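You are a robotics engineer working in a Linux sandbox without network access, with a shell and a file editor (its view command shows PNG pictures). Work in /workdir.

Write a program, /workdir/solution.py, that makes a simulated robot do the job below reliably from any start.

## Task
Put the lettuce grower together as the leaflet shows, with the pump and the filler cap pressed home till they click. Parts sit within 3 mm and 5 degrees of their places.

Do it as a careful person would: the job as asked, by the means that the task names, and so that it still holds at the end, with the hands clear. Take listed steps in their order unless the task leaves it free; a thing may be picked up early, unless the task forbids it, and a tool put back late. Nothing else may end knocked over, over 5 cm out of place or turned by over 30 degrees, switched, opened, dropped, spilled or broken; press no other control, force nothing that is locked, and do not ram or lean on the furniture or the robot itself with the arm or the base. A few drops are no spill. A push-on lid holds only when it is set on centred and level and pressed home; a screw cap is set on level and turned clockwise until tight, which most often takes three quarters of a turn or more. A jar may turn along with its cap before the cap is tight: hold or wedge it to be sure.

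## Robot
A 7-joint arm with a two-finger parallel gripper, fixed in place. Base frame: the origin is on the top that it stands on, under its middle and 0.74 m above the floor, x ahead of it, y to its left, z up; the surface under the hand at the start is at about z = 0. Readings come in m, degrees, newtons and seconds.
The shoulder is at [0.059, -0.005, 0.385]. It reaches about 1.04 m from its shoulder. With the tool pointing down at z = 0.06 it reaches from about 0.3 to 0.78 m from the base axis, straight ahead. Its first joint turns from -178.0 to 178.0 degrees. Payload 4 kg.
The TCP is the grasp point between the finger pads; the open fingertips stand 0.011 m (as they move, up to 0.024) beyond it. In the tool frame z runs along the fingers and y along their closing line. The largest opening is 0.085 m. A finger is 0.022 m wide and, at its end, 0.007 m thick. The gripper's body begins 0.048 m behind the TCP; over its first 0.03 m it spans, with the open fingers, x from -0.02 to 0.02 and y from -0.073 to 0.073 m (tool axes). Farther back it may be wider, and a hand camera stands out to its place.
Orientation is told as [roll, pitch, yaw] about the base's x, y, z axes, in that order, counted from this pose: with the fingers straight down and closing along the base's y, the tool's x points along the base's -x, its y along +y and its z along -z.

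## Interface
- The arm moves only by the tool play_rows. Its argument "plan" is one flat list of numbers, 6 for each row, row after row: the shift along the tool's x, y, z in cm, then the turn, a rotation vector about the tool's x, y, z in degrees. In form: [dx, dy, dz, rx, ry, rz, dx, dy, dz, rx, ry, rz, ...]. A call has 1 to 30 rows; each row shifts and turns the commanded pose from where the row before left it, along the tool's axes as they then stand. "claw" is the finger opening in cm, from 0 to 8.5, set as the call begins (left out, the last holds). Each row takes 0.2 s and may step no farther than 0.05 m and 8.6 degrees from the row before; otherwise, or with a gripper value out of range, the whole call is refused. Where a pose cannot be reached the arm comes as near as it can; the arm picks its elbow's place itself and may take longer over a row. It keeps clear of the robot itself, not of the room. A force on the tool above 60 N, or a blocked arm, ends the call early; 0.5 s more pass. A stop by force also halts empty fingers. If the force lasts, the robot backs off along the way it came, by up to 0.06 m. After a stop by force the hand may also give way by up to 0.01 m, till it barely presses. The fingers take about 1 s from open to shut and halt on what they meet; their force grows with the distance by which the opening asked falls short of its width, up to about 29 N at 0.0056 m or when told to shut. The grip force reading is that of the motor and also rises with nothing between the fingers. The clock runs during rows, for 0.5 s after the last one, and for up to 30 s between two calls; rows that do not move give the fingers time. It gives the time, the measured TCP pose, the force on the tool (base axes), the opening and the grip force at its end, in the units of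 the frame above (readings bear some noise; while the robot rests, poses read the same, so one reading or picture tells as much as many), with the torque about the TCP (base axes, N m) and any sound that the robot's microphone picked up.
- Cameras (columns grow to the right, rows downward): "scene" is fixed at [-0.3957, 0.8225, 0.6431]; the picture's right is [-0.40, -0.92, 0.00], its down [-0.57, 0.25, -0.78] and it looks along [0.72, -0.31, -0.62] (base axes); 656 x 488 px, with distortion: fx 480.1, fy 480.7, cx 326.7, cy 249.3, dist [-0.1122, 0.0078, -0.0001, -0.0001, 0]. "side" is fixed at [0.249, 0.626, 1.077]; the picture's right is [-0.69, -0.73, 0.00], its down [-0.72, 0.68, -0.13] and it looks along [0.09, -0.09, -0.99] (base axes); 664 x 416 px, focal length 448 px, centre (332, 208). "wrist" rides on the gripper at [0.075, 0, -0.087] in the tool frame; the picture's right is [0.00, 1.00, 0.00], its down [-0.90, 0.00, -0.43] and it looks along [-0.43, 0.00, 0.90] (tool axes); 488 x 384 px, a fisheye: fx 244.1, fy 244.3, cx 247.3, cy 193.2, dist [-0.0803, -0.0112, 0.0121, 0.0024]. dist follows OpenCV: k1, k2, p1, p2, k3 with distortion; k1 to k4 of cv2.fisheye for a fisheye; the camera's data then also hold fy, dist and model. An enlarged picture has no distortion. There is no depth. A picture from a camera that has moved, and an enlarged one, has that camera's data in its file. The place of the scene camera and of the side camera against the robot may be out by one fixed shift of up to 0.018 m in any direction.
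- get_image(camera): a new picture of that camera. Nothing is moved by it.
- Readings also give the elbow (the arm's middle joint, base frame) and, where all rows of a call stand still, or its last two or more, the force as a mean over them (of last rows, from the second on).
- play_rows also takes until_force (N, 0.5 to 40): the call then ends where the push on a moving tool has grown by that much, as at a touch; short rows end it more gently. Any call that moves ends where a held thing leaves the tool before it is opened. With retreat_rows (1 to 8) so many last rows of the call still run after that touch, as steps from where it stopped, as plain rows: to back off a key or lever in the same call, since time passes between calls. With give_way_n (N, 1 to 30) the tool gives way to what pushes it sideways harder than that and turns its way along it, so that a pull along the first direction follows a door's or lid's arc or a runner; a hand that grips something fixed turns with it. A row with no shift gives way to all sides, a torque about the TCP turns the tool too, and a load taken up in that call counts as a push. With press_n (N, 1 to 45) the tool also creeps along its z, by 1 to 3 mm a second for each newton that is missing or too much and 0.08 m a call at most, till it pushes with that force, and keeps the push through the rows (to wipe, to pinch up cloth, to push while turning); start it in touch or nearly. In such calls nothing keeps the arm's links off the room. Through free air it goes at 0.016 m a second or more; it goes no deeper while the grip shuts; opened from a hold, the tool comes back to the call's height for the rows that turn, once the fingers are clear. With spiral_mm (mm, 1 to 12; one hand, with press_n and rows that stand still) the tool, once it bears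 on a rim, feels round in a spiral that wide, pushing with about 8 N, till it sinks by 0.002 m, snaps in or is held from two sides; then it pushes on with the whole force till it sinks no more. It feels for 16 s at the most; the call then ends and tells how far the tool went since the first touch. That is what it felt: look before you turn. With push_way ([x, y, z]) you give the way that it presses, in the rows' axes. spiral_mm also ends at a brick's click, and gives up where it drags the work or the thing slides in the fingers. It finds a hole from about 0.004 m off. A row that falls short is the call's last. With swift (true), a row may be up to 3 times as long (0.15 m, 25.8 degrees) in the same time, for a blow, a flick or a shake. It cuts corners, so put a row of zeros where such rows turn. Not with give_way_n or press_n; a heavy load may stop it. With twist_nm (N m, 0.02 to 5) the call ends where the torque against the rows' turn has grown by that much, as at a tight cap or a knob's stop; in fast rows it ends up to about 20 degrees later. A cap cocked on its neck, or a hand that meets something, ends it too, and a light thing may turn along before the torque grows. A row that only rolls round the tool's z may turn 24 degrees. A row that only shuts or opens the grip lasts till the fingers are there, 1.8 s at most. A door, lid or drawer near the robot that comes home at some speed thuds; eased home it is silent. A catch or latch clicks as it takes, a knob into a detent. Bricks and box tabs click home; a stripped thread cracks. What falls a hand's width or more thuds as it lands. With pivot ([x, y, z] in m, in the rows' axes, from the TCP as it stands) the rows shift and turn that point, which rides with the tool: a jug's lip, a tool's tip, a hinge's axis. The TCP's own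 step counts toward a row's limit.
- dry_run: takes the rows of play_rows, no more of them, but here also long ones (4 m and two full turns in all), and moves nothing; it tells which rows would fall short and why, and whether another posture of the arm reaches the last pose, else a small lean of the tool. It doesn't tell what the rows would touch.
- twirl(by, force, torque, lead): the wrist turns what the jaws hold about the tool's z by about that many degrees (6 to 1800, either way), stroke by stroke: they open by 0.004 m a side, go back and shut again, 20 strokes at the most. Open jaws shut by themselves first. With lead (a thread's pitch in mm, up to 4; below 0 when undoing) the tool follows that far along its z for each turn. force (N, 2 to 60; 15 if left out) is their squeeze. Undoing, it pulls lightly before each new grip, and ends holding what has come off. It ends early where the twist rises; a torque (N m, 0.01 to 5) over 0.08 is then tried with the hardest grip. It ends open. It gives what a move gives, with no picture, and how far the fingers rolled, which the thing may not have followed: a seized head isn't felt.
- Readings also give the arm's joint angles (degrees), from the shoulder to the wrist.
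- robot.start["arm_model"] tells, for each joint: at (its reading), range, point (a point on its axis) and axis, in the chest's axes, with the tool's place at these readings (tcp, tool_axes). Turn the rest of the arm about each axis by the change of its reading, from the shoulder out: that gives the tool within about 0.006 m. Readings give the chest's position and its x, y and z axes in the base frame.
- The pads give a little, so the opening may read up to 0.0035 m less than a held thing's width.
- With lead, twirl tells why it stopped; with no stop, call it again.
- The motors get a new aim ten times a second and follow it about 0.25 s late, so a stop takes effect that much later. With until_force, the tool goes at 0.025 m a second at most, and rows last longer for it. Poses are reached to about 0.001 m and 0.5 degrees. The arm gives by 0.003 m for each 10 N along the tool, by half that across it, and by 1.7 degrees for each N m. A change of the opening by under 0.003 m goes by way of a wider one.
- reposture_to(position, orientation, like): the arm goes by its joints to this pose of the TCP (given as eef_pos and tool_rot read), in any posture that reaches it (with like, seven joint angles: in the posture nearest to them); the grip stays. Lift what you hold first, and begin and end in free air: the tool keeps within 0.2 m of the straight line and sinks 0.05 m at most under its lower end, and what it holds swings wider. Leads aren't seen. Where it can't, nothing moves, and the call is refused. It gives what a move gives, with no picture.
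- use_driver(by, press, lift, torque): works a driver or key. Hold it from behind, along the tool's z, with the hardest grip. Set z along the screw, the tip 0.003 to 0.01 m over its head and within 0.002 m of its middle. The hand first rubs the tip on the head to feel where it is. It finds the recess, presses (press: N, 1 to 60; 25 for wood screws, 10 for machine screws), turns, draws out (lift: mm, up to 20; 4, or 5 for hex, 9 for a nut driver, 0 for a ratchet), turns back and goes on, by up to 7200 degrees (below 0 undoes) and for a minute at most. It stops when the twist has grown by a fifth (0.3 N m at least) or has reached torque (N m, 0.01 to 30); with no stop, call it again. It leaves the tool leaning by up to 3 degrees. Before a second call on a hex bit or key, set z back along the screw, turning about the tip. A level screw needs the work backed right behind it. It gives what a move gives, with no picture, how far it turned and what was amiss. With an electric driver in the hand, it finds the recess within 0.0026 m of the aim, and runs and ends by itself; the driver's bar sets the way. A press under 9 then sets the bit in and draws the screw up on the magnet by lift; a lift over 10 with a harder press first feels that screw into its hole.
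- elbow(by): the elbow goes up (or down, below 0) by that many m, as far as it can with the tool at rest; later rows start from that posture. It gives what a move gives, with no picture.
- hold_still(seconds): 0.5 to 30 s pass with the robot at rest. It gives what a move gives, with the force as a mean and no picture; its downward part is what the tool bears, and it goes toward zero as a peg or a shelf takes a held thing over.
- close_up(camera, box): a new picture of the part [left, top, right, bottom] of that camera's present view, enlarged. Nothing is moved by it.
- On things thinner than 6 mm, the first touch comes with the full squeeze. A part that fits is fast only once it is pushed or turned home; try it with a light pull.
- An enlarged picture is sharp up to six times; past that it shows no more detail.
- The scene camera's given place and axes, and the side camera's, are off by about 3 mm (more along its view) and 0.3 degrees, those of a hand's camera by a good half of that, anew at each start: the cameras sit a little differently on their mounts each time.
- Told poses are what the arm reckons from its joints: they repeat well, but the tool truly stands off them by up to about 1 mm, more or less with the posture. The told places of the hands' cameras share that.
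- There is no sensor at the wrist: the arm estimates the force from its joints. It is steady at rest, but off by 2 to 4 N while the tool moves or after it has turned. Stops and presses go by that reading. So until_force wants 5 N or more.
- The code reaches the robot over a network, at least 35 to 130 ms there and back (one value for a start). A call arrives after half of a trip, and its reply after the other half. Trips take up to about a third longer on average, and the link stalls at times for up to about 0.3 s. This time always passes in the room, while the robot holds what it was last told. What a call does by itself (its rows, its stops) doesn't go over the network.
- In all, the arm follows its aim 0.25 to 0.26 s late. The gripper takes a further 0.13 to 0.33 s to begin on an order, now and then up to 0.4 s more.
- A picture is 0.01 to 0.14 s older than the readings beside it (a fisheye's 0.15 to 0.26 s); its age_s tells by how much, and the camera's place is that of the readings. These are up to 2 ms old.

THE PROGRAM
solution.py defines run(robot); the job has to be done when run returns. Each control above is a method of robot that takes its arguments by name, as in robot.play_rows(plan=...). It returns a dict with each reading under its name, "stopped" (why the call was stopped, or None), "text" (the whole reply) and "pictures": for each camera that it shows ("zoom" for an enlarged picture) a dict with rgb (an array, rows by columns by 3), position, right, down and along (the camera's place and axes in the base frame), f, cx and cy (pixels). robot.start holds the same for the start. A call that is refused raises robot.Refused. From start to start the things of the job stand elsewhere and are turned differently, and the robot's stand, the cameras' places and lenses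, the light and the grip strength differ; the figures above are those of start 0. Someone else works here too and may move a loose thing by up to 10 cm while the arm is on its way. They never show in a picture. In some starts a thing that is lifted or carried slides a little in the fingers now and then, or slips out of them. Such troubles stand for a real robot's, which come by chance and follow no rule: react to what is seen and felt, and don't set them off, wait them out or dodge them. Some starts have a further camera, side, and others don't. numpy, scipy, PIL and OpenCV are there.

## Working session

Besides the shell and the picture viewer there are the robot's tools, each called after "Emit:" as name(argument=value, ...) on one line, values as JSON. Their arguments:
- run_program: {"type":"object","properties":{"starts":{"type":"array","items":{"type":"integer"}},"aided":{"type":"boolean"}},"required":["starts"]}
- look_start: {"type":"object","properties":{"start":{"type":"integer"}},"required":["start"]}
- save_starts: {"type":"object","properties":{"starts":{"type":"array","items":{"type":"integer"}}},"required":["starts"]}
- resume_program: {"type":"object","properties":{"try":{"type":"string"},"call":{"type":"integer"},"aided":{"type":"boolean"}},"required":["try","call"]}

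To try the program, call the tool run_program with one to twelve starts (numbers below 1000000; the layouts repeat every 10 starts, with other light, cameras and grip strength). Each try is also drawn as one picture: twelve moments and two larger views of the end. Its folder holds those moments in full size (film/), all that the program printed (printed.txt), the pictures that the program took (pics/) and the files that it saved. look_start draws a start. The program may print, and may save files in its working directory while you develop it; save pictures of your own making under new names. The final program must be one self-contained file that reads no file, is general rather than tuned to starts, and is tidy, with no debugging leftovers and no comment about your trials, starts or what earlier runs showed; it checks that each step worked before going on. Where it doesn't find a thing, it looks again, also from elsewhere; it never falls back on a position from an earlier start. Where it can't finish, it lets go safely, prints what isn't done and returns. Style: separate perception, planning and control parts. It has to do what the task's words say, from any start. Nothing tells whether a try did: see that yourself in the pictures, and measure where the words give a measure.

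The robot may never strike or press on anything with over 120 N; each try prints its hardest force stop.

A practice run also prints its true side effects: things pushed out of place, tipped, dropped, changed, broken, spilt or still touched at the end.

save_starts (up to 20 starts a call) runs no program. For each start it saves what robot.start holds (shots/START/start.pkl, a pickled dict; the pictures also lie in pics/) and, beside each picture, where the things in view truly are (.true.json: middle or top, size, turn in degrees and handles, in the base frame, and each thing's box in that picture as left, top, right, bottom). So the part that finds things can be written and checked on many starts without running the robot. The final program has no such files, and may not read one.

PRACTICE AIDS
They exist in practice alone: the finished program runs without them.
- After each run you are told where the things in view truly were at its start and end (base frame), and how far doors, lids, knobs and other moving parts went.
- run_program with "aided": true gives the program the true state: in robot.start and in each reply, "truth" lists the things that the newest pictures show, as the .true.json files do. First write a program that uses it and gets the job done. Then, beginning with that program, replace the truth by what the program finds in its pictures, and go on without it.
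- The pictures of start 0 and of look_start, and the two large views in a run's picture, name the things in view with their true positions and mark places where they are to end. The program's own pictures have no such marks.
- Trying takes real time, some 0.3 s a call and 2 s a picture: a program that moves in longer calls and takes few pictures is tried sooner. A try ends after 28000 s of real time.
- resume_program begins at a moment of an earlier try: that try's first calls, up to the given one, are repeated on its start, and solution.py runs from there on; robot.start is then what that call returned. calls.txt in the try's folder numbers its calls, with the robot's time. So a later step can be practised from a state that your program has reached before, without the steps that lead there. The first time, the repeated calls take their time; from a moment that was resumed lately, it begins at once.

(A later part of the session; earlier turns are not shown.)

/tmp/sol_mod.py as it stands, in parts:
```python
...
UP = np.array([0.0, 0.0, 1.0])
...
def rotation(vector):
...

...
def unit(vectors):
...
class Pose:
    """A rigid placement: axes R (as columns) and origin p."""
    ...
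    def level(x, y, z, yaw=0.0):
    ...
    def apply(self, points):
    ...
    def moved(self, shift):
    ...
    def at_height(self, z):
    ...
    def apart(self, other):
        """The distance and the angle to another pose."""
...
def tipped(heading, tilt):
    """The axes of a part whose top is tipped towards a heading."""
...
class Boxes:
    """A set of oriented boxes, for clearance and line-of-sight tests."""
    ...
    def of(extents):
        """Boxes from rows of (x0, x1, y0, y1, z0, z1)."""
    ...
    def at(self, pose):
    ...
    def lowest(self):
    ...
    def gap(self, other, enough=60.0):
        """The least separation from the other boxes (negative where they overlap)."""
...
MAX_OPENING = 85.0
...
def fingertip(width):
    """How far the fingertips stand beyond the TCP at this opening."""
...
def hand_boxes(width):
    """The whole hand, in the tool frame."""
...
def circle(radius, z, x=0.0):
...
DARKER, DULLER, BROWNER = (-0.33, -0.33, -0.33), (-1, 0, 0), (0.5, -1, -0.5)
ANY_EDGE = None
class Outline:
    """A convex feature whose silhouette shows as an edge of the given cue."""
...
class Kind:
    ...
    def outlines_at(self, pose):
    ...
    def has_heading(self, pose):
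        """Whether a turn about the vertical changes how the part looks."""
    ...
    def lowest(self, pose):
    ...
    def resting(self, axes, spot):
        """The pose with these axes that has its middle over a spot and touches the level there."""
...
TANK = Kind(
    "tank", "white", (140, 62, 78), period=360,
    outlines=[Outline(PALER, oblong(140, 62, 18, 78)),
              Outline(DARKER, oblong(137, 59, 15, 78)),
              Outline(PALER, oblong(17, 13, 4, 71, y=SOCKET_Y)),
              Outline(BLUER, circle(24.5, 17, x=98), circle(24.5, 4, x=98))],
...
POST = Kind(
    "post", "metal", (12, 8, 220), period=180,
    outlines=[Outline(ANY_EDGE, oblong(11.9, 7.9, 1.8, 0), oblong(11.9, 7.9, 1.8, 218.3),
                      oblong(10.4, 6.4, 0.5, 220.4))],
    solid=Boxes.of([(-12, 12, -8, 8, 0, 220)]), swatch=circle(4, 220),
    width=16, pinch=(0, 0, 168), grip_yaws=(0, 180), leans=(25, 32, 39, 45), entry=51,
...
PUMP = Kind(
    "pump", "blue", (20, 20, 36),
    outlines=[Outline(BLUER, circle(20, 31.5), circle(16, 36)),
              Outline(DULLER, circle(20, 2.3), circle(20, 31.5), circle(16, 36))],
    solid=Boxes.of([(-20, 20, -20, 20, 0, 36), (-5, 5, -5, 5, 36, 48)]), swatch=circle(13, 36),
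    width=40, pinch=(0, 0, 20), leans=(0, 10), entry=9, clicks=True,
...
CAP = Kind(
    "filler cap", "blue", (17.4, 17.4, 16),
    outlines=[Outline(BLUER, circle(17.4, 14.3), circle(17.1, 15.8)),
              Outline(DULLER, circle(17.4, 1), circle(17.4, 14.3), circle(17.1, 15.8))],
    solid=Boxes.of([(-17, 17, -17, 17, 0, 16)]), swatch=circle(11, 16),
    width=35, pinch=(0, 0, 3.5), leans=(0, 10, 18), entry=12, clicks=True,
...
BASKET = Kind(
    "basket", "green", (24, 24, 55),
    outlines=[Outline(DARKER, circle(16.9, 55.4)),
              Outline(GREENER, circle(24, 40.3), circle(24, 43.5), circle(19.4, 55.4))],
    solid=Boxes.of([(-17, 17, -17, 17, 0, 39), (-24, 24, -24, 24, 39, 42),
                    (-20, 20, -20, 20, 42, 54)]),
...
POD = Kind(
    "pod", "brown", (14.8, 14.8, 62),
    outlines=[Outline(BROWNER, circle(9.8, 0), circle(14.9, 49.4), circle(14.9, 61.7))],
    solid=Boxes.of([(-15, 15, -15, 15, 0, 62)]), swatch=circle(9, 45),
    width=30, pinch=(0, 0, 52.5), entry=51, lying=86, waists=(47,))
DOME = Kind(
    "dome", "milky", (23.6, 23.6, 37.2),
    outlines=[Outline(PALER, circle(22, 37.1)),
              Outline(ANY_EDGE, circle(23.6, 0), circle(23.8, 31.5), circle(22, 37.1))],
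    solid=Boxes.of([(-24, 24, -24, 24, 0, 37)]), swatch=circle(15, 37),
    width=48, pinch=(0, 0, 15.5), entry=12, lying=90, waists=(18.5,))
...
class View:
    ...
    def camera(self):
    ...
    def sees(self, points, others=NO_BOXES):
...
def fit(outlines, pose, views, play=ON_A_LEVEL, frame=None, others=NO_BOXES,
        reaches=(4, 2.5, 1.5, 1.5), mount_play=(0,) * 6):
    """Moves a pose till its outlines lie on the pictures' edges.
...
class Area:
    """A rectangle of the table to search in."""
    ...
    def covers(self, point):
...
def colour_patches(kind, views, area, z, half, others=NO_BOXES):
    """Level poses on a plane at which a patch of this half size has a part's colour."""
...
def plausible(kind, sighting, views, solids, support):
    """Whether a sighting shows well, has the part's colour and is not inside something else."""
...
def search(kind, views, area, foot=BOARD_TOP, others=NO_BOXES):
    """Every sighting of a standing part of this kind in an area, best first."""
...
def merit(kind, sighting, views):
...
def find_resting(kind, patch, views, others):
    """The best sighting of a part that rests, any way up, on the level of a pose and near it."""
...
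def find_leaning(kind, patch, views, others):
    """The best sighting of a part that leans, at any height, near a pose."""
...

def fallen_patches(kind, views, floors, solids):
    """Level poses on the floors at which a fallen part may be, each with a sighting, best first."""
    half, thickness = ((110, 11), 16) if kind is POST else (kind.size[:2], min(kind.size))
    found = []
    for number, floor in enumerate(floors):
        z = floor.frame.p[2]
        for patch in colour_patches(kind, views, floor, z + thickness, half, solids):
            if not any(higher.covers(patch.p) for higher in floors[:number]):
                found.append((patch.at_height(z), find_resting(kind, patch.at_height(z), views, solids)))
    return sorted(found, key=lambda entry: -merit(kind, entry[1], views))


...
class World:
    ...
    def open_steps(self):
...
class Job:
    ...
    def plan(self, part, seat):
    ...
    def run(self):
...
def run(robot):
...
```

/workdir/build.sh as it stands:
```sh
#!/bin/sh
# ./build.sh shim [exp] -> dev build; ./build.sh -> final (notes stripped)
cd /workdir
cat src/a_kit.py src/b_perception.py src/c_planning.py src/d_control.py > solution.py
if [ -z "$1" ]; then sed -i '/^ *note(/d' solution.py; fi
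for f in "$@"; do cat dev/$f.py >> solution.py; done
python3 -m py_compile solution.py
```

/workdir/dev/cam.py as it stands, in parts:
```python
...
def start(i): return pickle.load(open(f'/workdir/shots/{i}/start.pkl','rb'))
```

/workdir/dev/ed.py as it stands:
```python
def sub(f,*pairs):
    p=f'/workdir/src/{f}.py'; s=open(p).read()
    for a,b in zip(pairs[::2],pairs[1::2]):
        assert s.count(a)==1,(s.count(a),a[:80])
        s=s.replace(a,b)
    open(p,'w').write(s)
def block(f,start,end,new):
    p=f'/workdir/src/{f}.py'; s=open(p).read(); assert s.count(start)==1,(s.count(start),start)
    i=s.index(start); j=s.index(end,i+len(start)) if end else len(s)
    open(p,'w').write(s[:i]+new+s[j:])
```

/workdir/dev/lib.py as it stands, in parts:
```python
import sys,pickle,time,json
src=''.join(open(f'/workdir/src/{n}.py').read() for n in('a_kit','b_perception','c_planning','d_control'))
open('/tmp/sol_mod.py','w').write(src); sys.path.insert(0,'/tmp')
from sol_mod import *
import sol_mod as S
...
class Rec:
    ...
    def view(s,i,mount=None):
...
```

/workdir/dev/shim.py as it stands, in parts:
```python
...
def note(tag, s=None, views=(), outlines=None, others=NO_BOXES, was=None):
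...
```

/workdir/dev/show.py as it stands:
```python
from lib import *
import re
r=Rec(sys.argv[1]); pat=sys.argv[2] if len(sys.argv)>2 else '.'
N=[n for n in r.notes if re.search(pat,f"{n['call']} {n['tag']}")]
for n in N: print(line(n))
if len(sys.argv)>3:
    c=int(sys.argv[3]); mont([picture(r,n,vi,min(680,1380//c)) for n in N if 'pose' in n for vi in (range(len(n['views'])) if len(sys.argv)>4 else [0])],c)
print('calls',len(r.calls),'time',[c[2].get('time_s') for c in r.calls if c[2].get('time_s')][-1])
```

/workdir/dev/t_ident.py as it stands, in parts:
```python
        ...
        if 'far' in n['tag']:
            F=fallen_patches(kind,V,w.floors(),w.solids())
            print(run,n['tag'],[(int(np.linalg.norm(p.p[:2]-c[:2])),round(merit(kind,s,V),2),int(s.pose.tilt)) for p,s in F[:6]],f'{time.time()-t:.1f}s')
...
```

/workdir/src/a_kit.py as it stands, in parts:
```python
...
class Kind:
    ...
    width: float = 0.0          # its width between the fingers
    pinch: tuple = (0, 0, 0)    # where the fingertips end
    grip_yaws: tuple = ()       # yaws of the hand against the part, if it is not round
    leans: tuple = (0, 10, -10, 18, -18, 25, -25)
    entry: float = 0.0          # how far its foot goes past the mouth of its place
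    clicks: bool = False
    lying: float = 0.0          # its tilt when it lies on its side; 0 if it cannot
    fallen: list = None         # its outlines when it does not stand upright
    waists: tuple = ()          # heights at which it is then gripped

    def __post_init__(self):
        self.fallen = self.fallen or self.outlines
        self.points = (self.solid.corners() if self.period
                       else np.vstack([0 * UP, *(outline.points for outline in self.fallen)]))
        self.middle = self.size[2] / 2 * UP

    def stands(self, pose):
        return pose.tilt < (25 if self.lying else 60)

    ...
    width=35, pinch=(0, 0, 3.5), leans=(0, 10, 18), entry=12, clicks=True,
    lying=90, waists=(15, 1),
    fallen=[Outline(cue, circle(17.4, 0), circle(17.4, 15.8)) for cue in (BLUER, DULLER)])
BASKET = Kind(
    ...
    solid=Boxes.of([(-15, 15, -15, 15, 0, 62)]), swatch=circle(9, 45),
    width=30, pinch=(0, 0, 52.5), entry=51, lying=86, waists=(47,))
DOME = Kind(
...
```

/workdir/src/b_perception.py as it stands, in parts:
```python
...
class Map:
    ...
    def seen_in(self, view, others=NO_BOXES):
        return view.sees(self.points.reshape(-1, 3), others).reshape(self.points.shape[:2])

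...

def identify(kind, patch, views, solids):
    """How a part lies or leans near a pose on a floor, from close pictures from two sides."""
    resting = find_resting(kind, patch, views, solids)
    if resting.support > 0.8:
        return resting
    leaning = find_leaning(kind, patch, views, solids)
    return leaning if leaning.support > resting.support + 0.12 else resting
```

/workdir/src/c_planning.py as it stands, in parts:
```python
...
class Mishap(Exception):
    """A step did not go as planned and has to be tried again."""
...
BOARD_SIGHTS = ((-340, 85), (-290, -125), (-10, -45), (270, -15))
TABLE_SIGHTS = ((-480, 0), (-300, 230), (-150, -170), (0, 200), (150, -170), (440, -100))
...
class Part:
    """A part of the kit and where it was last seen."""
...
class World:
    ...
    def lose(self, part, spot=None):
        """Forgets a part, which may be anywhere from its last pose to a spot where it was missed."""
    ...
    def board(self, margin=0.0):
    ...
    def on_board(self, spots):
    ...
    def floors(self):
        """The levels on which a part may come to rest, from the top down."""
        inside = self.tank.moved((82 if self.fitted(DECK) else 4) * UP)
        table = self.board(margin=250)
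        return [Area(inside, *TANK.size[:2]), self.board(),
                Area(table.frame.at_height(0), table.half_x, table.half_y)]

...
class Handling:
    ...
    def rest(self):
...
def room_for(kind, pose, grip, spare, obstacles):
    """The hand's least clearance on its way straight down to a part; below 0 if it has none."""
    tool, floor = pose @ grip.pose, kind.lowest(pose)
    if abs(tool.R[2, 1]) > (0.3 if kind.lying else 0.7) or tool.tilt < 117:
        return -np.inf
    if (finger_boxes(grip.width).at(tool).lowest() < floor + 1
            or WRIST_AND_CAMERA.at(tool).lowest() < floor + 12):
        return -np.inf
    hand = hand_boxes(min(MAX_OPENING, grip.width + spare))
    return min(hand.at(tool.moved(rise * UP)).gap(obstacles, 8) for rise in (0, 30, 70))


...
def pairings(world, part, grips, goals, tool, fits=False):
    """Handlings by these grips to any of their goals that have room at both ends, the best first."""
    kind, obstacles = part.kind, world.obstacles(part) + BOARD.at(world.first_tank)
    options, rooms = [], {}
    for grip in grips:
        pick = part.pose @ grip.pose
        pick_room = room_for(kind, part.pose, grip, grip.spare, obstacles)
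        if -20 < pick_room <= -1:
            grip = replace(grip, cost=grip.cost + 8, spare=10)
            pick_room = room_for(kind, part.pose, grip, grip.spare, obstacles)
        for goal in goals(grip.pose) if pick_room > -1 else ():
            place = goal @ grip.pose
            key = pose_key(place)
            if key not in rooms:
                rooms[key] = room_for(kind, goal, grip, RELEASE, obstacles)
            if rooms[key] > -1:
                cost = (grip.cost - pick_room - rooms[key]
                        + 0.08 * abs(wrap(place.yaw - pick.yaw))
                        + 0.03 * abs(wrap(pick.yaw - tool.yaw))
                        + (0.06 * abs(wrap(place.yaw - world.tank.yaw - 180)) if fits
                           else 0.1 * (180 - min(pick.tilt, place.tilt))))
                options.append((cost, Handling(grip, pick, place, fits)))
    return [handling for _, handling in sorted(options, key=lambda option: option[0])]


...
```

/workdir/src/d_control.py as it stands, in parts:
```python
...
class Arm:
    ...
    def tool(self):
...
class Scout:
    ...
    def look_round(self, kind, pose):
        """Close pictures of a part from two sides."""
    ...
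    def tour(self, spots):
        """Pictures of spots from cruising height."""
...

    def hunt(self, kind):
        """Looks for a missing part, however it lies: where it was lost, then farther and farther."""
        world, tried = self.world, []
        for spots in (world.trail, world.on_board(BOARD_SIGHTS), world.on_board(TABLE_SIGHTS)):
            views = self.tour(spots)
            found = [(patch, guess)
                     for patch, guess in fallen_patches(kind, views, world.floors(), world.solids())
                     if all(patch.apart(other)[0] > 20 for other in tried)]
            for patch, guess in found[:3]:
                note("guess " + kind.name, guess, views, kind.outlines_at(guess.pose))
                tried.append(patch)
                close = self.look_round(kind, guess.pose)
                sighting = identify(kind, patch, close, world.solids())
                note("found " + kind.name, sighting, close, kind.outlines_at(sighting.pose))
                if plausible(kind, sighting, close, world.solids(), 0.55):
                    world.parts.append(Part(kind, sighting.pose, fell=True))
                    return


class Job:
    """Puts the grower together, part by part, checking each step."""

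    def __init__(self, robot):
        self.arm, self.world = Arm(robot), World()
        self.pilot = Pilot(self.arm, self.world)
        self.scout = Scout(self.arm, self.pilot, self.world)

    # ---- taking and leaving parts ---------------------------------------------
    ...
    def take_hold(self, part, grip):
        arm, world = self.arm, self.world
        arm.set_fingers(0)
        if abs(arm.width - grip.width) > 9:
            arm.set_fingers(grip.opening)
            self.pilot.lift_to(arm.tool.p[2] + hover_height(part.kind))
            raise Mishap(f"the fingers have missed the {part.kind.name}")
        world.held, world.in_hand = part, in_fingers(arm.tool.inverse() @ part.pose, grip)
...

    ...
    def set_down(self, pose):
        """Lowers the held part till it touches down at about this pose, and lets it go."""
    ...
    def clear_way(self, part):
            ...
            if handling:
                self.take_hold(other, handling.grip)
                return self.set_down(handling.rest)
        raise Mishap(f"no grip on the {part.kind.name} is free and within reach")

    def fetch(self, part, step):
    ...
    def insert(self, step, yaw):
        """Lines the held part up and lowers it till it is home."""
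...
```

View /workdir/v.png

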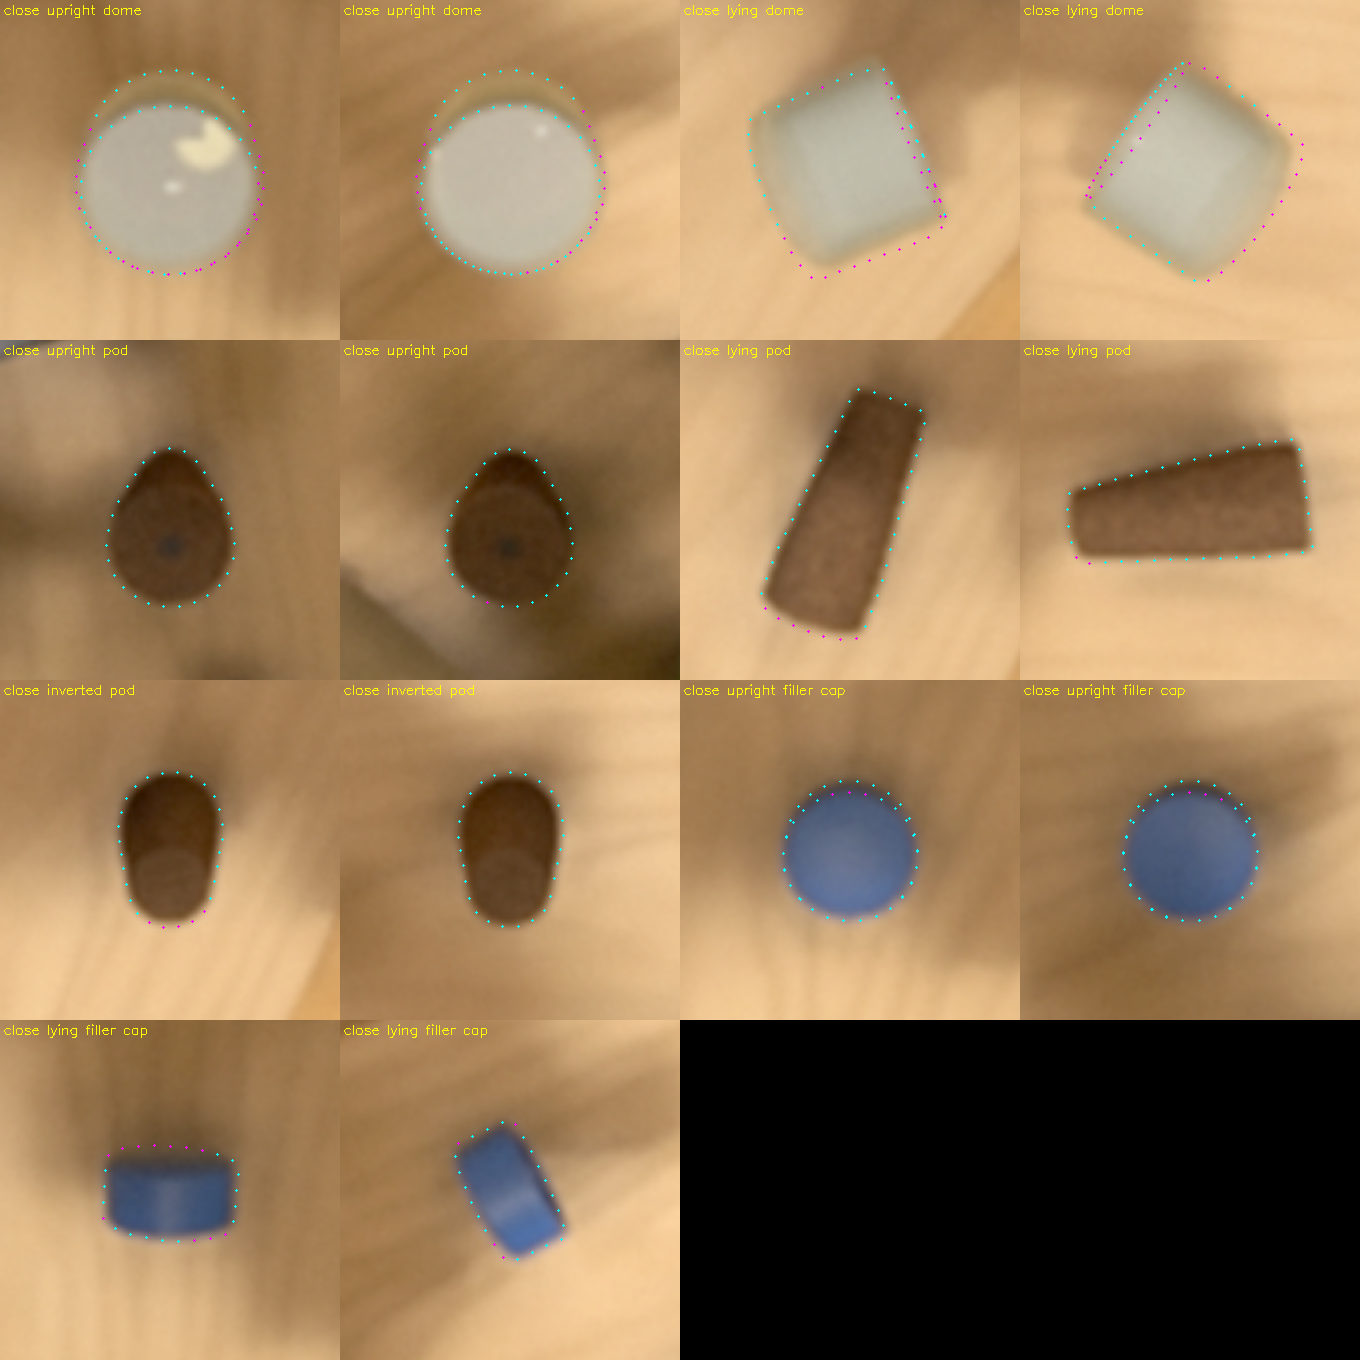

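```bash
cd /workdir/dev && cat > /tmp/e4.py <<'EOF'
import sys; sys.path.insert(0,'/workdir/dev')
from ed import *
sub('a_kit','entry=51, lying=86, waists=(47,))','entry=51, lying=84, waists=(47,))',
'''    waists: tuple = ()          # heights at which it is then gripped
''','''    waists: tuple = ()          # heights at which it is then gripped
    mouth: Outline = None       # what alone tells that it is upside down
''','''    lying=90, waists=(15, 1),
''','''    lying=90, waists=(15, 1), mouth=Outline(ANY_EDGE, circle(14, 0)),
''')
sub('c_planning','''    hand = hand_boxes(min(MAX_OPENING, grip.width + spare))
    return min(hand.at(tool.moved(rise * UP)).gap(obstacles, 8) for rise in (0, 30, 70))
''','''    opening = min(MAX_OPENING, grip.width + spare)
    hand = hand_boxes(opening)
    jaws = Boxes.of([(-11, 11, -opening / 2, opening / 2, -15, fingertip(grip.width))])
    return min(jaws.at(tool).gap(obstacles, 8),
               *(hand.at(tool.moved(rise * UP)).gap(obstacles, 8) for rise in (0, 30, 70)))
''','''    """The hand's least clearance on its way straight down to a part; below 0 if it has none."""''',
'''    """The least clearance of the hand as it comes down to a part and shuts; below 0 if it has none."""''',
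'''                cost = (grip.cost - pick_room - rooms[key]
''','''                cost = (grip.cost + (8 - pick_room) ** 2 / 3 - rooms[key]
''','''        table = self.board(margin=250)
        return [Area(inside, *TANK.size[:2]), self.board(),
                Area(table.frame.at_height(0), table.half_x, table.half_y)]''','''        board = self.board()
        return [Area(inside, *TANK.size[:2]), board,
                Area(board.frame.at_height(0), board.half_x + 200, board.half_y + 50)]''')
sub('b_perception','''        return view.sees(self.points.reshape(-1, 3), others).reshape(self.points.shape[:2])''',
'''        """Which cells a picture shows, and not from too flat an angle."""
        seen = unit(view.camera.p - self.points)[..., 2] > 0.5
        seen[seen] = view.sees(self.points[seen], others)
        return seen''')
block('b_perception','def identify(',None,'''def way_up(kind, sighting, views):
    """Settles which way up a hollow part stands, by whether the inner edge of its mouth shows."""
    if not kind.mouth or kind.has_heading(sighting.pose):
        return sighting
    flipped = sighting.pose @ Pose(rotation([180, 0, 0]), 2 * kind.middle)
    upright, inverted = sorted((sighting.pose, flipped), key=lambda pose: pose.tilt)
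    mouth = fit([kind.mouth], inverted, views, play=(1, 1, 0, 0, 0, 0))
    return replace(sighting, pose=inverted if mouth.support > 0.5 else upright)


def identify(kind, patch, views, solids):
    """How a part lies or leans near a pose on a floor, from close pictures from two sides."""
    best = find_resting(kind, patch, views, solids)
    if best.support < 0.8:
        leaning = find_leaning(kind, patch, views, solids)
        best = leaning if leaning.support > best.support + 0.15 else best
    return way_up(kind, best, views)
''')
block('d_control','    def hunt(self, kind):','class Job:','''    def examine(self, kind, patch, pose):
        """Looks closely for a part near a pose; gives a sighting that bears it out, or None."""
        views, solids = self.look_round(kind, pose), self.world.solids()
        sighting = identify(kind, patch, views, solids)
        note("found " + kind.name, sighting, views, kind.outlines_at(sighting.pose), solids)
        return sighting if plausible(kind, sighting, views, solids, 0.4) else None

    def hunt(self, kind):
        """Looks for a missing part, however it lies: where it was lost, then farther and farther."""
        world, tried = self.world, []
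        for spots in (world.trail, world.on_board(BOARD_SIGHTS), world.on_board(TABLE_SIGHTS)):
            views, sightings = self.tour(spots), []
            guesses = [(patch, guess)
                       for patch, guess in fallen_patches(kind, views, world.floors(), world.solids())
                       if all(patch.apart(other)[0] > 20 for other in tried)]
            for patch, guess in guesses[:3]:
                if all(sighting.support < 0.65 for sighting in sightings):
                    note("guess " + kind.name, guess, views, kind.outlines_at(guess.pose))
                    tried.append(patch)
                    sightings += filter(None, [self.examine(kind, patch, guess.pose)])
            if sightings:
                best = max(sightings, key=lambda sighting: sighting.support)
                return world.parts.append(Part(kind, best.pose, fell=True))

    def confirm(self, part):
        """Sees how a part that was set down has come to rest."""
        kind, pose = part.kind, part.pose
        self.world.lose(part)
        patch = Pose.level(*pose.apply(kind.middle)[:2], kind.lowest(pose), pose.yaw)
        sighting = self.examine(kind, patch, pose)
        if sighting is None:
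            raise Mishap(f"the {kind.name} has not stayed where it was set down")
        part.pose = sighting.pose
        self.world.parts.append(part)


''')
sub('d_control','''            self.set_down(handling.rest)
        raise Mishap(f"the {part.kind.name} cannot''','''            self.set_down(handling.rest)
            self.scout.confirm(part)
        raise Mishap(f"the {part.kind.name} cannot''',
'if abs(arm.width - grip.width) > 9:','if not -10 < arm.width - grip.width < 2.2:',
'the fingers have missed the','the fingers have not closed on the')
EOF
python3 /tmp/e4.py; sed -i 's/, fell=True//' ../src/d_control.py; sed -i '/^    fell: bool/d' ../src/c_planning.py; python3 t_ident.py 026_start22 '^far '
cat > t_mouth.py <<'EOF'
from lib import *
import glob,re
for d in sorted(glob.glob('/workdir/runs/02*')):
    try: r=Rec(d.split('/')[-1])
    except Exception: continue
    for n in r.notes:
        if re.search('(refind|close (upright|inverted)) filler cap',n['tag']) and n['q'][0]>0.4:
            P=Pose(*n['pose'])
            if CAP.has_heading(P): continue
            inv=CAP.resting(tipped(0,180),np.append(P.p[:2],12)); V=r.views(n)
            print(d[-11:],n['tag'],int(P.tilt),[round(float(fit([Outline(c,circle(R,0))],inv,V,play=(1,1,0,0,0,0)).support),2) for c in (None,DARKER) for R in (13.5,14,14.5,15)])
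EOF
python3 t_mouth.py
```

```text
026_start22 far upright dome [(492, np.float64(0.95), 89), (3, np.float64(0.93), 0), (456, np.float64(0.9), 89), (359, np.float64(0.87), 89), (579, np.float64(0.84), 89), (264, np.float64(0.78), 89)] 8.5s
026_start22 far lying dome [(384, np.float64(0.83), 89), (0, np.float64(0.79), 89), (209, np.float64(0.68), 89), (249, np.float64(0.59), 180), (358, np.float64(0.53), 89), (296, np.float64(0.49), 180)] 3.9s
026_start22 far upright pod [(3, np.float64(1.24), 0), (765, np.float64(1.13), 84), (716, np.float64(1.13), 0), (137, np.float64(0.97), 84), (301, np.float64(0.83), 84), (235, np.float64(0.81), 84)] 5.0s
026_start22 far lying pod [(11, np.float64(1.16), 84), (291, np.float64(1.0), 84), (334, np.float64(0.76), 84), (522, np.float64(0.74), 84), (304, np.float64(0.72), 84), (348, np.float64(0.69), 84)] 2.9s
026_start22 far inverted pod [(1, np.float64(1.21), 180), (311, np.float64(0.84), 84), (300, np.float64(0.79), 84), (518, np.float64(0.74), 84), (540, np.float64(0.74), 84), (278, np.float64(0.67), 84)] 5.0s
026_start22 far upright filler cap [(1, np.float64(1.3), 0)] 0.8s
026_start22 far lying filler cap [(1, np.float64(0.94), 89)] 0.8s
020_start21 refind filler cap 0 [0.07, 0.03, 0.3, 0.29, 0.0, 0.0, 0.17, 0.26]
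020_start21 refind filler cap 0 [0.03, 0.26, 0.25, 0.27, 0.0, 0.24, 0.25, 0.29]
020_start24 refind filler cap 0 [0.11, 0.07, 0.31, 0.37, 0.0, 0.21, 0.24, 0.3]
020_start24 refind filler cap 0 [0.28, 0.32, 0.36, 0.45, 0.11, 0.19, 0.28, 0.4]
020_start25 refind filler cap 0 [0.04, 0.0, 0.24, 0.27, 0.0, 0.0, 0.24, 0.27]
020_start25 refind filler cap 0 [0.0, 0.19, 0.26, 0.28, 0.0, 0.22, 0.26, 0.25]
020_start29 refind filler cap 0 [0.04, 0.0, 0.3, 0.29, 0.04, 0.0, 0.3, 0.32]
020_start29 refind filler cap 0 [0.24, 0.37, 0.44, 0.41, 0.19, 0.24, 0.23, 0.32]
021_start21 refind filler cap 0 [0.11, 0.03, 0.33, 0.35, 0.04, 0.0, 0.23, 0.29]
021_start21 refind filler cap 0 [0.22, 0.23, 0.35, 0.4, 0.0, 0.23, 0.28, 0.29]
021_start25 refind filler cap 0 [0.04, 0.0, 0.24, 0.27, 0.0, 0.0, 0.24, 0.27]
021_start25 refind filler cap 0 [0.0, 0.24, 0.26, 0.28, 0.0, 0.24, 0.26, 0.28]
021_start26 refind filler cap 0 [0.11, 0.0, 0.24, 0.3, 0.04, 0.0, 0.24, 0.3]
021_start26 refind filler cap 0 [0.0, 0.22, 0.26, 0.33, 0.0, 0.24, 0.26, 0.3]
021_start27 refind filler cap 0 [0.11, 0.03, 0.27, 0.32, 0.0, 0.0, 0.23, 0.26]
021_start27 refind filler cap 0 [0.22, 0.24, 0.41, 0.37, 0.0, 0.24, 0.26, 0.29]
021_start28 refind filler cap 0 [0.04, 0.0, 0.24, 0.3, 0.0, 0.0, 0.24, 0.27]
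021_start28 refind filler cap 0 [0.03, 0.27, 0.29, 0.33, 0.0, 0.19, 0.26, 0.33]
021_start30 refind filler cap 0 [0.0, 0.0, 0.3, 0.32, 0.04, 0.0, 0.27, 0.32]
021_start30 refind filler cap 0 [0.19, 0.24, 0.28, 0.29, 0.19, 0.24, 0.28, 0.32]
023_start21 refind filler cap 0 [0.04, 0.07, 0.34, 0.35, 0.21, 0.21, 0.2, 0.19]
024_start22 refind filler cap 0 [0.04, 0.21, 0.34, 0.37, 0.15, 0.14, 0.17, 0.5]
024_start22 close inverted filler cap 180 [0.18, 0.33, 0.42, 0.45, 0.42, 0.47, 0.55, 0.6]
024_start22 refind filler cap 180 [0.43, 0.48, 0.27, 0.42, 0.43, 0.52, 0.87, 1.0]
024_start22 refind filler cap 0 [0.14, 0.28, 0.3, 0.29, 0.0, 0.0, 0.27, 0.32]
025_start21 refind filler cap 0 [0.07, 0.07, 0.27, 0.29, 0.04, 0.0, 0.2, 0.26]
025_start21 refind filler cap 0 [0.14, 0.07, 0.27, 0.29, 0.0, 0.0, 0.23, 0.29]
025_start22 refind filler cap 0 [0.0, 0.0, 0.27, 0.29, 0.0, 0.21, 0.27, 0.29]
026_start22 close upright filler cap 0 [0.0, 0.25, 0.3, 0.33, 0.0, 0.23, 0.28, 0.31]
026_start22 refind filler cap 0 [0.11, 0.11, 0.34, 0.47, 0.04, 0.14, 0.34, 0.33]
```

```bash
cd /workdir/dev && cat > /tmp/e5.py <<'EOF'
import sys; sys.path.insert(0,'/workdir/dev')
from ed import *
sub('a_kit','mouth=Outline(ANY_EDGE, circle(14, 0))','mouth=Outline(DARKER, circle(14.8, 0))')
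block('b_perception','def fallen_patches(',None,'''def fallen_patches(kind, views, floors, solids, trail):
    """Level poses at which a part may have fallen, each with a sighting, the likeliest first."""
    half, thickness = ((110, 11), 16) if kind is POST else (kind.size[:2], min(kind.size))
    found = []
    for number, floor in enumerate(floors):
        z = floor.frame.p[2]
        for patch in colour_patches(kind, views, floor, z + thickness, half, solids):
            if not any(higher.covers(patch.p) for higher in floors[:number]):
                sighting = find_resting(kind, patch.at_height(z), views, solids)
                distance = min((np.linalg.norm(patch.p - spot) for spot in trail), default=0)
                found.append((distance / 800 - merit(kind, sighting, views), patch.at_height(z), sighting))
    return [entry[1:] for entry in sorted(found, key=lambda entry: entry[0])]


def identify(kind, patch, views, solids):
    """How a part lies or leans near a pose on a floor, from close pictures from two sides."""
    resting = find_resting(kind, patch, views, solids)
    if resting.support > 0.8:
        return resting
    leaning = find_leaning(kind, patch, views, solids)
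    return leaning if leaning.support > resting.support + 0.15 else resting


def way_up(kind, pose, view):
    """Settles which way up a hollow part stands, by whether the inner edge of its mouth shows."""
    flipped = pose @ Pose(rotation([180, 0, 0]), 2 * kind.middle)
    upright, inverted = sorted((pose, flipped), key=lambda either: either.tilt)
    mouth = fit([kind.mouth], inverted, [view], play=(1, 1, 0, 0, 0, 0))
    note("mouth " + kind.name, mouth, [view], [kind.mouth])
    return inverted if mouth.support > 0.55 else upright
''')
sub('d_control','''        return sighting if plausible(kind, sighting, views, solids, 0.4) else None
''','''        if not plausible(kind, sighting, views, solids, 0.4):
            return None
        if kind.mouth and not kind.has_heading(sighting.pose):
            zoom = self.eye.zoom(views[-1], sighting.pose.apply(kind.points))
            sighting.pose = way_up(kind, sighting.pose, zoom)
        return sighting
''','''            guesses = [(patch, guess)
                       for patch, guess in fallen_patches(kind, views, world.floors(), world.solids())
                       if all(patch.apart(other)[0] > 20 for other in tried)]
''','''            guesses = [(patch, guess) for patch, guess
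                       in fallen_patches(kind, views, world.floors(), world.solids(), world.trail)
                       if all(patch.apart(other)[0] > 20 for other in tried)]
''')
EOF
python3 /tmp/e5.py; sed -i 's/^import sys,pickle,time,json/import sys,pickle,time,json/; s/^from sol_mod import \*/from sol_mod import */' lib.py; grep -q 'S.note=' lib.py || echo 'S.note=lambda *a,**k:None' >> lib.py; sed -i 's/w.floors(),w.solids())$/w.floors(),w.solids(),[c])/' t_ident.py
cat > x3.py <<'EOF'

# experiment: drop parts in mid-carry
DROPS = [PUMP, CAP, BASKET, POD, DOME]
def experiment(job):
    rec = job.arm.robot; w = job.world
    rng = np.random.default_rng(int(np.asarray(rec.start['pictures']['wrist']['rgb']).sum()) + SEED)
    todo = [w.steps[rng.choice([i for i, s in enumerate(w.steps) if s.kind is k])] for k in DROPS]
    play = rec.play_rows
    def play_rows(plan, **kw):
        n = len(plan) // 6; steps = w.open_steps()
        if w.held and steps and steps[0] in todo and n > 7 and not kw:
            todo.remove(steps[0]); k = int(rng.integers(2, n - 1))
            play(plan=plan[:6 * k])
            play(plan=plan[6 * k:6 * min(n, k + 4)], claw=min(8.5, job.arm.width / 10 + 0.6))
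            r = dict(play(plan=[0] * 6, claw=0)); r['stopped'] = 'the held thing left the tool'
            rec.get_image(camera='scene'); note('dropped', f'{w.held.kind.name} row {k}/{n}')
            return r
        return play(plan=plan, **kw)
    rec.play_rows = play_rows
    if LAST: w.steps[:] = w.steps[:LAST]
    job.run()
SEED = 0; LAST = 12
EOF
cd .. && ./build.sh shim x3
```

```text
(no output)
```

Emit:
run_program(starts=[31,32], aided=true)

```text
start 31: the program ran to its end; ended at 1622 s after 975 calls; force stops 0; side effects: none; picture: runs/027_start31/film.png
truly, at the start (base frame, m): grow deck middle [0.138, 0.298, 0.027], turned -90.0 degrees; net basket middle [0.572, 0.203, 0.04], turned -180.0 degrees; seed pod middle [0.567, 0.293, 0.043], turned -180.0 degrees; clear dome middle [0.452, 0.403, 0.031], turned -180.0 degrees; net basket middle [0.652, 0.203, 0.04], turned -180.0 degrees; seed pod middle [0.647, 0.293, 0.043], turned -180.0 degrees; clear dome middle [0.537, 0.403, 0.031], turned -180.0 degrees; net basket middle [0.732, 0.203, 0.04], turned -180.0 degrees; seed pod middle [0.727, 0.293, 0.043], turned -180.0 degrees; clear dome middle [0.622, 0.403, 0.031], turned -180.0 degrees; lamp post middle [0.737, 0.403, 0.122], turned -180.0 degrees; lamp hood middle [-0.012, 0.303, 0.024], turned -90.0 degrees; water pump middle [0.267, 0.398, 0.036], turned -180.0 degrees; filler cap middle [0.347, 0.398, 0.02], turned -180.0 degrees; grower leaflet middle [0.454, -0.032, 0.133], turned 166.0 degrees; grower tank middle [0.372, 0.245, 0.051], turned -180.0 degrees
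truly, at the end (base frame, m): grow deck middle [0.372, 0.258, 0.097], turned 180.0 degrees; net basket middle [0.572, 0.203, 0.04], turned -180.0 degrees; seed pod middle [0.567, 0.293, 0.043], turned -180.0 degrees; clear dome middle [0.452, 0.403, 0.031], turned -180.0 degrees; net basket middle [0.652, 0.203, 0.04], turned -180.0 degrees; seed pod middle [0.647, 0.293, 0.043], turned -180.0 degrees; clear dome middle [0.537, 0.403, 0.031], turned -180.0 degrees; net basket middle [0.732, 0.203, 0.04], turned -180.0 degrees; seed pod middle [0.727, 0.293, 0.043], turned -180.0 degrees; clear dome middle [0.622, 0.403, 0.031], turned -180.0 degrees; lamp post middle [0.737, 0.403, 0.122], turned -180.0 degrees; lamp hood middle [-0.012, 0.303, 0.024], turned -90.0 degrees; water pump middle [0.274, 0.258, 0.044], turned 172.0 degrees; filler cap middle [0.315, 0.408, 0.02], turned -178.0 degrees; grower tank middle [0.372, 0.245, 0.051], turned -180.0 degrees; grower board middle [0.362, 0.303, 0.019], turned -180.0 degrees
30 Setback with the pump: the pump has left the fingers
101 Setback with the filler cap: the filler cap has left the fingers
257 Setback with the filler cap: the filler cap cannot be taken the right way up
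398 Setback with the filler cap: the filler cap cannot be taken the right way up
540 Setback with the filler cap: the filler cap cannot be taken the right way up
684 Setback with the filler cap: the filler cap cannot be taken the right way up
828 Setback with the filler cap: the filler cap cannot be taken the right way up
971 Setback with the filler cap: the filler cap cannot be taken the right way up
Not fitted: filler cap, basket, basket, basket, pod, pod, pod, dome, dome, dome

start 32: the program ran to its end; ended at 1311 s after 779 calls; force stops 0; side effects: none; picture: runs/027_start32/film.png
truly, at the start (base frame, m): grow deck middle [0.088, 0.448, 0.027], turned -90.0 degrees; net basket middle [0.522, 0.353, 0.04], turned -180.0 degrees; seed pod middle [0.517, 0.443, 0.043], turned -180.0 degrees; clear dome middle [0.402, 0.553, 0.031], turned -180.0 degrees; net basket middle [0.602, 0.353, 0.04], turned -180.0 degrees; seed pod middle [0.597, 0.443, 0.043], turned -180.0 degrees; clear dome middle [0.487, 0.553, 0.031], turned -180.0 degrees; net basket middle [0.682, 0.353, 0.04], turned -180.0 degrees; seed pod middle [0.677, 0.443, 0.043], turned -180.0 degrees; clear dome middle [0.572, 0.553, 0.031], turned -180.0 degrees; lamp post middle [0.687, 0.553, 0.122], turned -180.0 degrees; lamp hood middle [-0.061, 0.453, 0.024], turned -90.0 degrees; water pump middle [0.217, 0.548, 0.036], turned -180.0 degrees; filler cap middle [0.297, 0.548, 0.02], turned -180.0 degrees; grower leaflet middle [0.386, 0.108, 0.133], turned 167.0 degrees; grower tank middle [0.322, 0.395, 0.051], turned -180.0 degrees
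truly, at the end (base frame, m): grow deck middle [0.325, 0.403, 0.097], turned 179.0 degrees; net basket middle [0.522, 0.353, 0.04], turned 180.0 degrees; seed pod middle [0.517, 0.443, 0.043], turned 180.0 degrees; clear dome middle [0.402, 0.553, 0.031], turned 180.0 degrees; net basket middle [0.602, 0.353, 0.04], turned 180.0 degrees; seed pod middle [0.597, 0.443, 0.043], turned 180.0 degrees; clear dome middle [0.487, 0.553, 0.031], turned 180.0 degrees; net basket middle [0.682, 0.353, 0.04], turned 180.0 degrees; seed pod middle [0.677, 0.443, 0.043], turned 180.0 degrees; clear dome middle [0.572, 0.553, 0.031], turned 180.0 degrees; lamp post middle [0.687, 0.553, 0.122], turned 180.0 degrees; lamp hood middle [-0.061, 0.453, 0.024], turned -90.0 degrees; water pump middle [0.227, 0.405, 0.044], turned 178.0 degrees; filler cap middle [0.112, 0.558, 0.02], turned 167.0 degrees; grower tank middle [0.324, 0.39, 0.051], turned 179.0 degrees; grower board middle [0.312, 0.453, 0.019], turned 180.0 degrees
31 Setback with the pump: the pump has left the fingers
106 Setback with the deck: the deck does not sit in its place
163 Setback with the filler cap: the filler cap has left the fingers
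315 Setback with the filler cap: the filler cap cannot be taken the right way up
396 Setback with the filler cap: the filler cap has left the fingers
400 Setback with the filler cap: the arm stopped short: stopped in row 2: the held thing left the tool; the commanded pose is now the measured one
492 Setback with the filler cap: the filler cap has left the fingers
641 Setback with the filler cap: the filler cap cannot be taken the right way up
775 Setback with the filler cap: the filler cap cannot be taken the right way up
Not fitted: filler cap, basket, basket, basket, pod, pod, pod, dome, dome, dome
```

```bash
cd /workdir/dev && python3 show.py 027_start31 '^(\d\d|1\d\d) (guess|found|mouth|drop|set|mishap|event)' | cut -c1-150; echo; python3 show.py 027_start32 '^(\d\d|[12]\d\d) (guess|found|mouth|drop|set|mishap|event|verify|free|insert|base|moved)' | cut -c1-150;  python3 show.py 027_start31 '^(\d\d|1\d\d) (found|mouth)' 5 all >/dev/null
```

```text
  28 event: play_rows heard=thud stopped=None w=0.0456 at=[0.2766, 0.3393, 0.1482]
  30 dropped: pump row 3/14
  30 mishap: the pump has left the fingers
  39 guess pump        s0.99 f0.97 v1.00 err [ 1.7 -1.5 -0. ] y0.0 tilt 0.0/0
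  43 found pump        s0.97 f0.95 v1.00 err [ 1.1 -1.8 -0. ] y0.0 tilt 0.0/0
  61 event: play_rows heard=snap stopped=stopped in row 15: the force on the tool changed by as much as was asked; the commanded pose now lies on the 
 101 dropped: filler cap row 2/10
 101 mishap: the filler cap has left the fingers
 110 guess filler cap  s1.00 f1.00 v1.00 err [ 1.7 -1.5 -0. ] y0.0 tilt 0.0/0
 114 found filler cap  s0.96 f0.93 v1.00 err [ 0.7 -2.  -0. ] y0.0 tilt 0.0/0
 115 mouth filler cap  s0.26 f0.10 v1.00 err [-1.3 -3.7 -0. ] y0.0 tilt 180.0/0
 131 set down: 0.1 [-0.1, 0.1, -0.5]
 138 found filler cap  s0.98 f0.96 v1.00 err [ 1.5 -1.   0. ] y0.0 tilt 0.0/0
 139 mouth filler cap  s0.26 f0.10 v1.00 err [-0.6 -2.5  0. ] y0.0 tilt 180.0/0
 155 set down: -0.3 [-0.1, 0.1, -0.4]
 162 found filler cap  s1.00 f1.00 v1.00 err [ 1.3 -1.1  0. ] y0.0 tilt 0.0/0
 163 mouth filler cap  s0.26 f0.10 v1.00 err [-0.7 -2.6  0. ] y0.0 tilt 180.0/0
 179 set down: -0.0 [0.7, -0.8, 1.5]
 186 found filler cap  s0.99 f0.98 v1.00 err [ 0.6 -1.5  0. ] y0.0 tilt 0.0/0
 187 mouth filler cap  s0.26 f0.10 v1.00 err [-1.1 -3.6  0. ] y0.0 tilt 180.0/0
calls 974 time 1622.2

  29 event: play_rows heard=thud stopped=None w=0.0455 at=[0.2246, 0.4625, 0.1476]
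  31 dropped: pump row 4/14
  31 mishap: the pump has left the fingers
  40 base tank         s0.72 f0.68 v0.96 err [ 0.1 -0.4  0. ] y-0.0 tilt 0.0/0
  40 verify pump       s0.37 f0.18 v1.00 err [   5.3 -137.2   -1.1] y0.0 tilt 1.2/0 d [-1.8  2.6 -9.1]
  40 free pump         s0.50 f0.08 v1.00 err [  -5.1 -141.2   26.9] y0.0 tilt 6.1/0 d [-9.8 -1.2 19. ]
  44 guess pump        s0.95 f0.91 v1.00 err [ 0.3 -1.2  0. ] y0.0 tilt 0.0/0
  48 found pump        s0.97 f0.96 v1.00 err [ 0.1 -0.4  0. ] y0.0 tilt 0.0/0
  62 base tank         s0.69 f0.44 v0.42 err [0.3 0.2 0. ] y0.3 tilt 0.0/0
  66 event: play_rows heard=snap stopped=stopped in row 15: the force on the tool changed by as much as was asked; the commanded pose now lies on the 
  66 insert: proud 0.3 F [0.6, -0.2, 2.3] click True
  69 base tank         s0.59 f0.38 v0.41 err [-1.  -2.3  0. ] y-1.0 tilt 0.0/0
  69 verify pump       s0.66 f0.16 v1.00 err [ 0.2 -0.3 -1.4] y0.0 tilt 1.0/0 d [ 0.6  0.4 -1.4]
  82 base tank         s0.61 f0.56 v0.33 err [ 0.6 -3.5  0. ] y-0.8 tilt 0.0/0
  88 insert: proud 3.8 F [-0.4, 0.0, 2.0] click False
  91 base tank         s0.60 f0.56 v0.34 err [ 0.6 -3.6  0. ] y-0.9 tilt 0.0/0
  99 insert: proud -1.2 F [0.4, 0.4, -1.1] click False
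 102 verify deck       s0.76 f0.35 v0.71 err [-0.6 -1.   0.2] y-0.2 tilt 0.9/0 d [ 3.4 -3.7  0.2]
 106 verify deck       s0.75 f0.48 v0.86 err [-0.3 -0.9 -0.3] y-0.3 tilt 0.3/0 d [ 3.5 -3.6 -0.3]
 106 free deck         s0.75 f0.49 v0.86 err [-0.3 -0.9 -0.3] y-0.3 tilt 0.3/0 d [ 3.5 -3.6 -0.3]
 106 mishap: the deck does not sit in its place
 118 base tank         s0.50 f0.47 v0.35 err [0.5 1.5 0. ] y-0.5 tilt 0.0/0
 122 insert: proud 7.3 F [1.1, -0.2, -0.1] click False
 125 base tank         s0.49 f0.47 v0.35 err [ 0.5 -1.3  0. ] y0.6 tilt 0.0/0
 130 insert: proud 0.1 F [-0.8, 1.2, 1.5] click False
 133 verify deck       s0.76 f0.32 v0.72 err [-0.4 -1.   0.1] y-0.1 tilt 0.8/0 d [0.2 0.2 0.1]
 148 moved filler cap  s0.85 f0.78 v1.00 err [-0.6 -0.6  0. ] y0.0 tilt 0.0/0
 163 dropped: filler cap row 2/14
 163 mishap: the filler cap has left the fingers
 172 guess filler cap  s1.00 f1.00 v1.00 err [ 0.4 -1.3  0. ] y0.0 tilt 0.0/0
 176 found filler cap  s1.00 f1.00 v1.00 err [ 0.1 -1.1  0. ] y0.0 tilt 0.0/0
 177 mouth filler cap  s0.26 f0.10 v1.00 err [ 0.1 -3.7  0. ] y0.0 tilt 180.0/0
 193 set down: 0.3 [0.8, -0.2, 0.1]
 199 found filler cap  s1.00 f1.00 v1.00 err [ 1.  -0.1  0. ] y0.0 tilt 0.0/0
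 200 mouth filler cap  s0.26 f0.10 v1.00 err [ 0.9 -3.2  0. ] y0.0 tilt 180.0/0
 216 set down: -0.0 [-0.3, -0.8, 2.0]
 222 found filler cap  s1.00 f1.00 v1.00 err [ 0.3 -0.1  0. ] y0.0 tilt 0.0/0
 223 mouth filler cap  s0.26 f0.10 v1.00 err [ 0.9 -3.1  0. ] y0.0 tilt 180.0/0
 239 set down: 0.1 [0.8, 0.1, -0.1]
 245 found filler cap  s1.00 f1.00 v1.00 err [ 0.4 -0.3  0. ] y0.0 tilt 0.0/0
 246 mouth filler cap  s0.27 f0.11 v1.00 err [ 0.5 -3.   0. ] y0.0 tilt 180.0/0
 262 set down: 0.1 [-0.1, -0.4, -0.4]
 268 found filler cap  s1.00 f1.00 v1.00 err [ 0.9 -0.6  0. ] y0.0 tilt 0.0/0
 269 mouth filler cap  s0.27 f0.11 v1.00 err [ 0.8 -3.4  0. ] y0.0 tilt 180.0/0
 285 set down: 0.0 [0.2, -0.8, 0.4]
 291 found filler cap  s0.99 f0.98 v1.00 err [ 0.1 -0.2  0. ] y0.0 tilt 0.0/0
 292 mouth filler cap  s0.26 f0.10 v1.00 err [-0.  -3.1  0. ] y0.0 tilt 180.0/0
calls 778 time 1311.2
```

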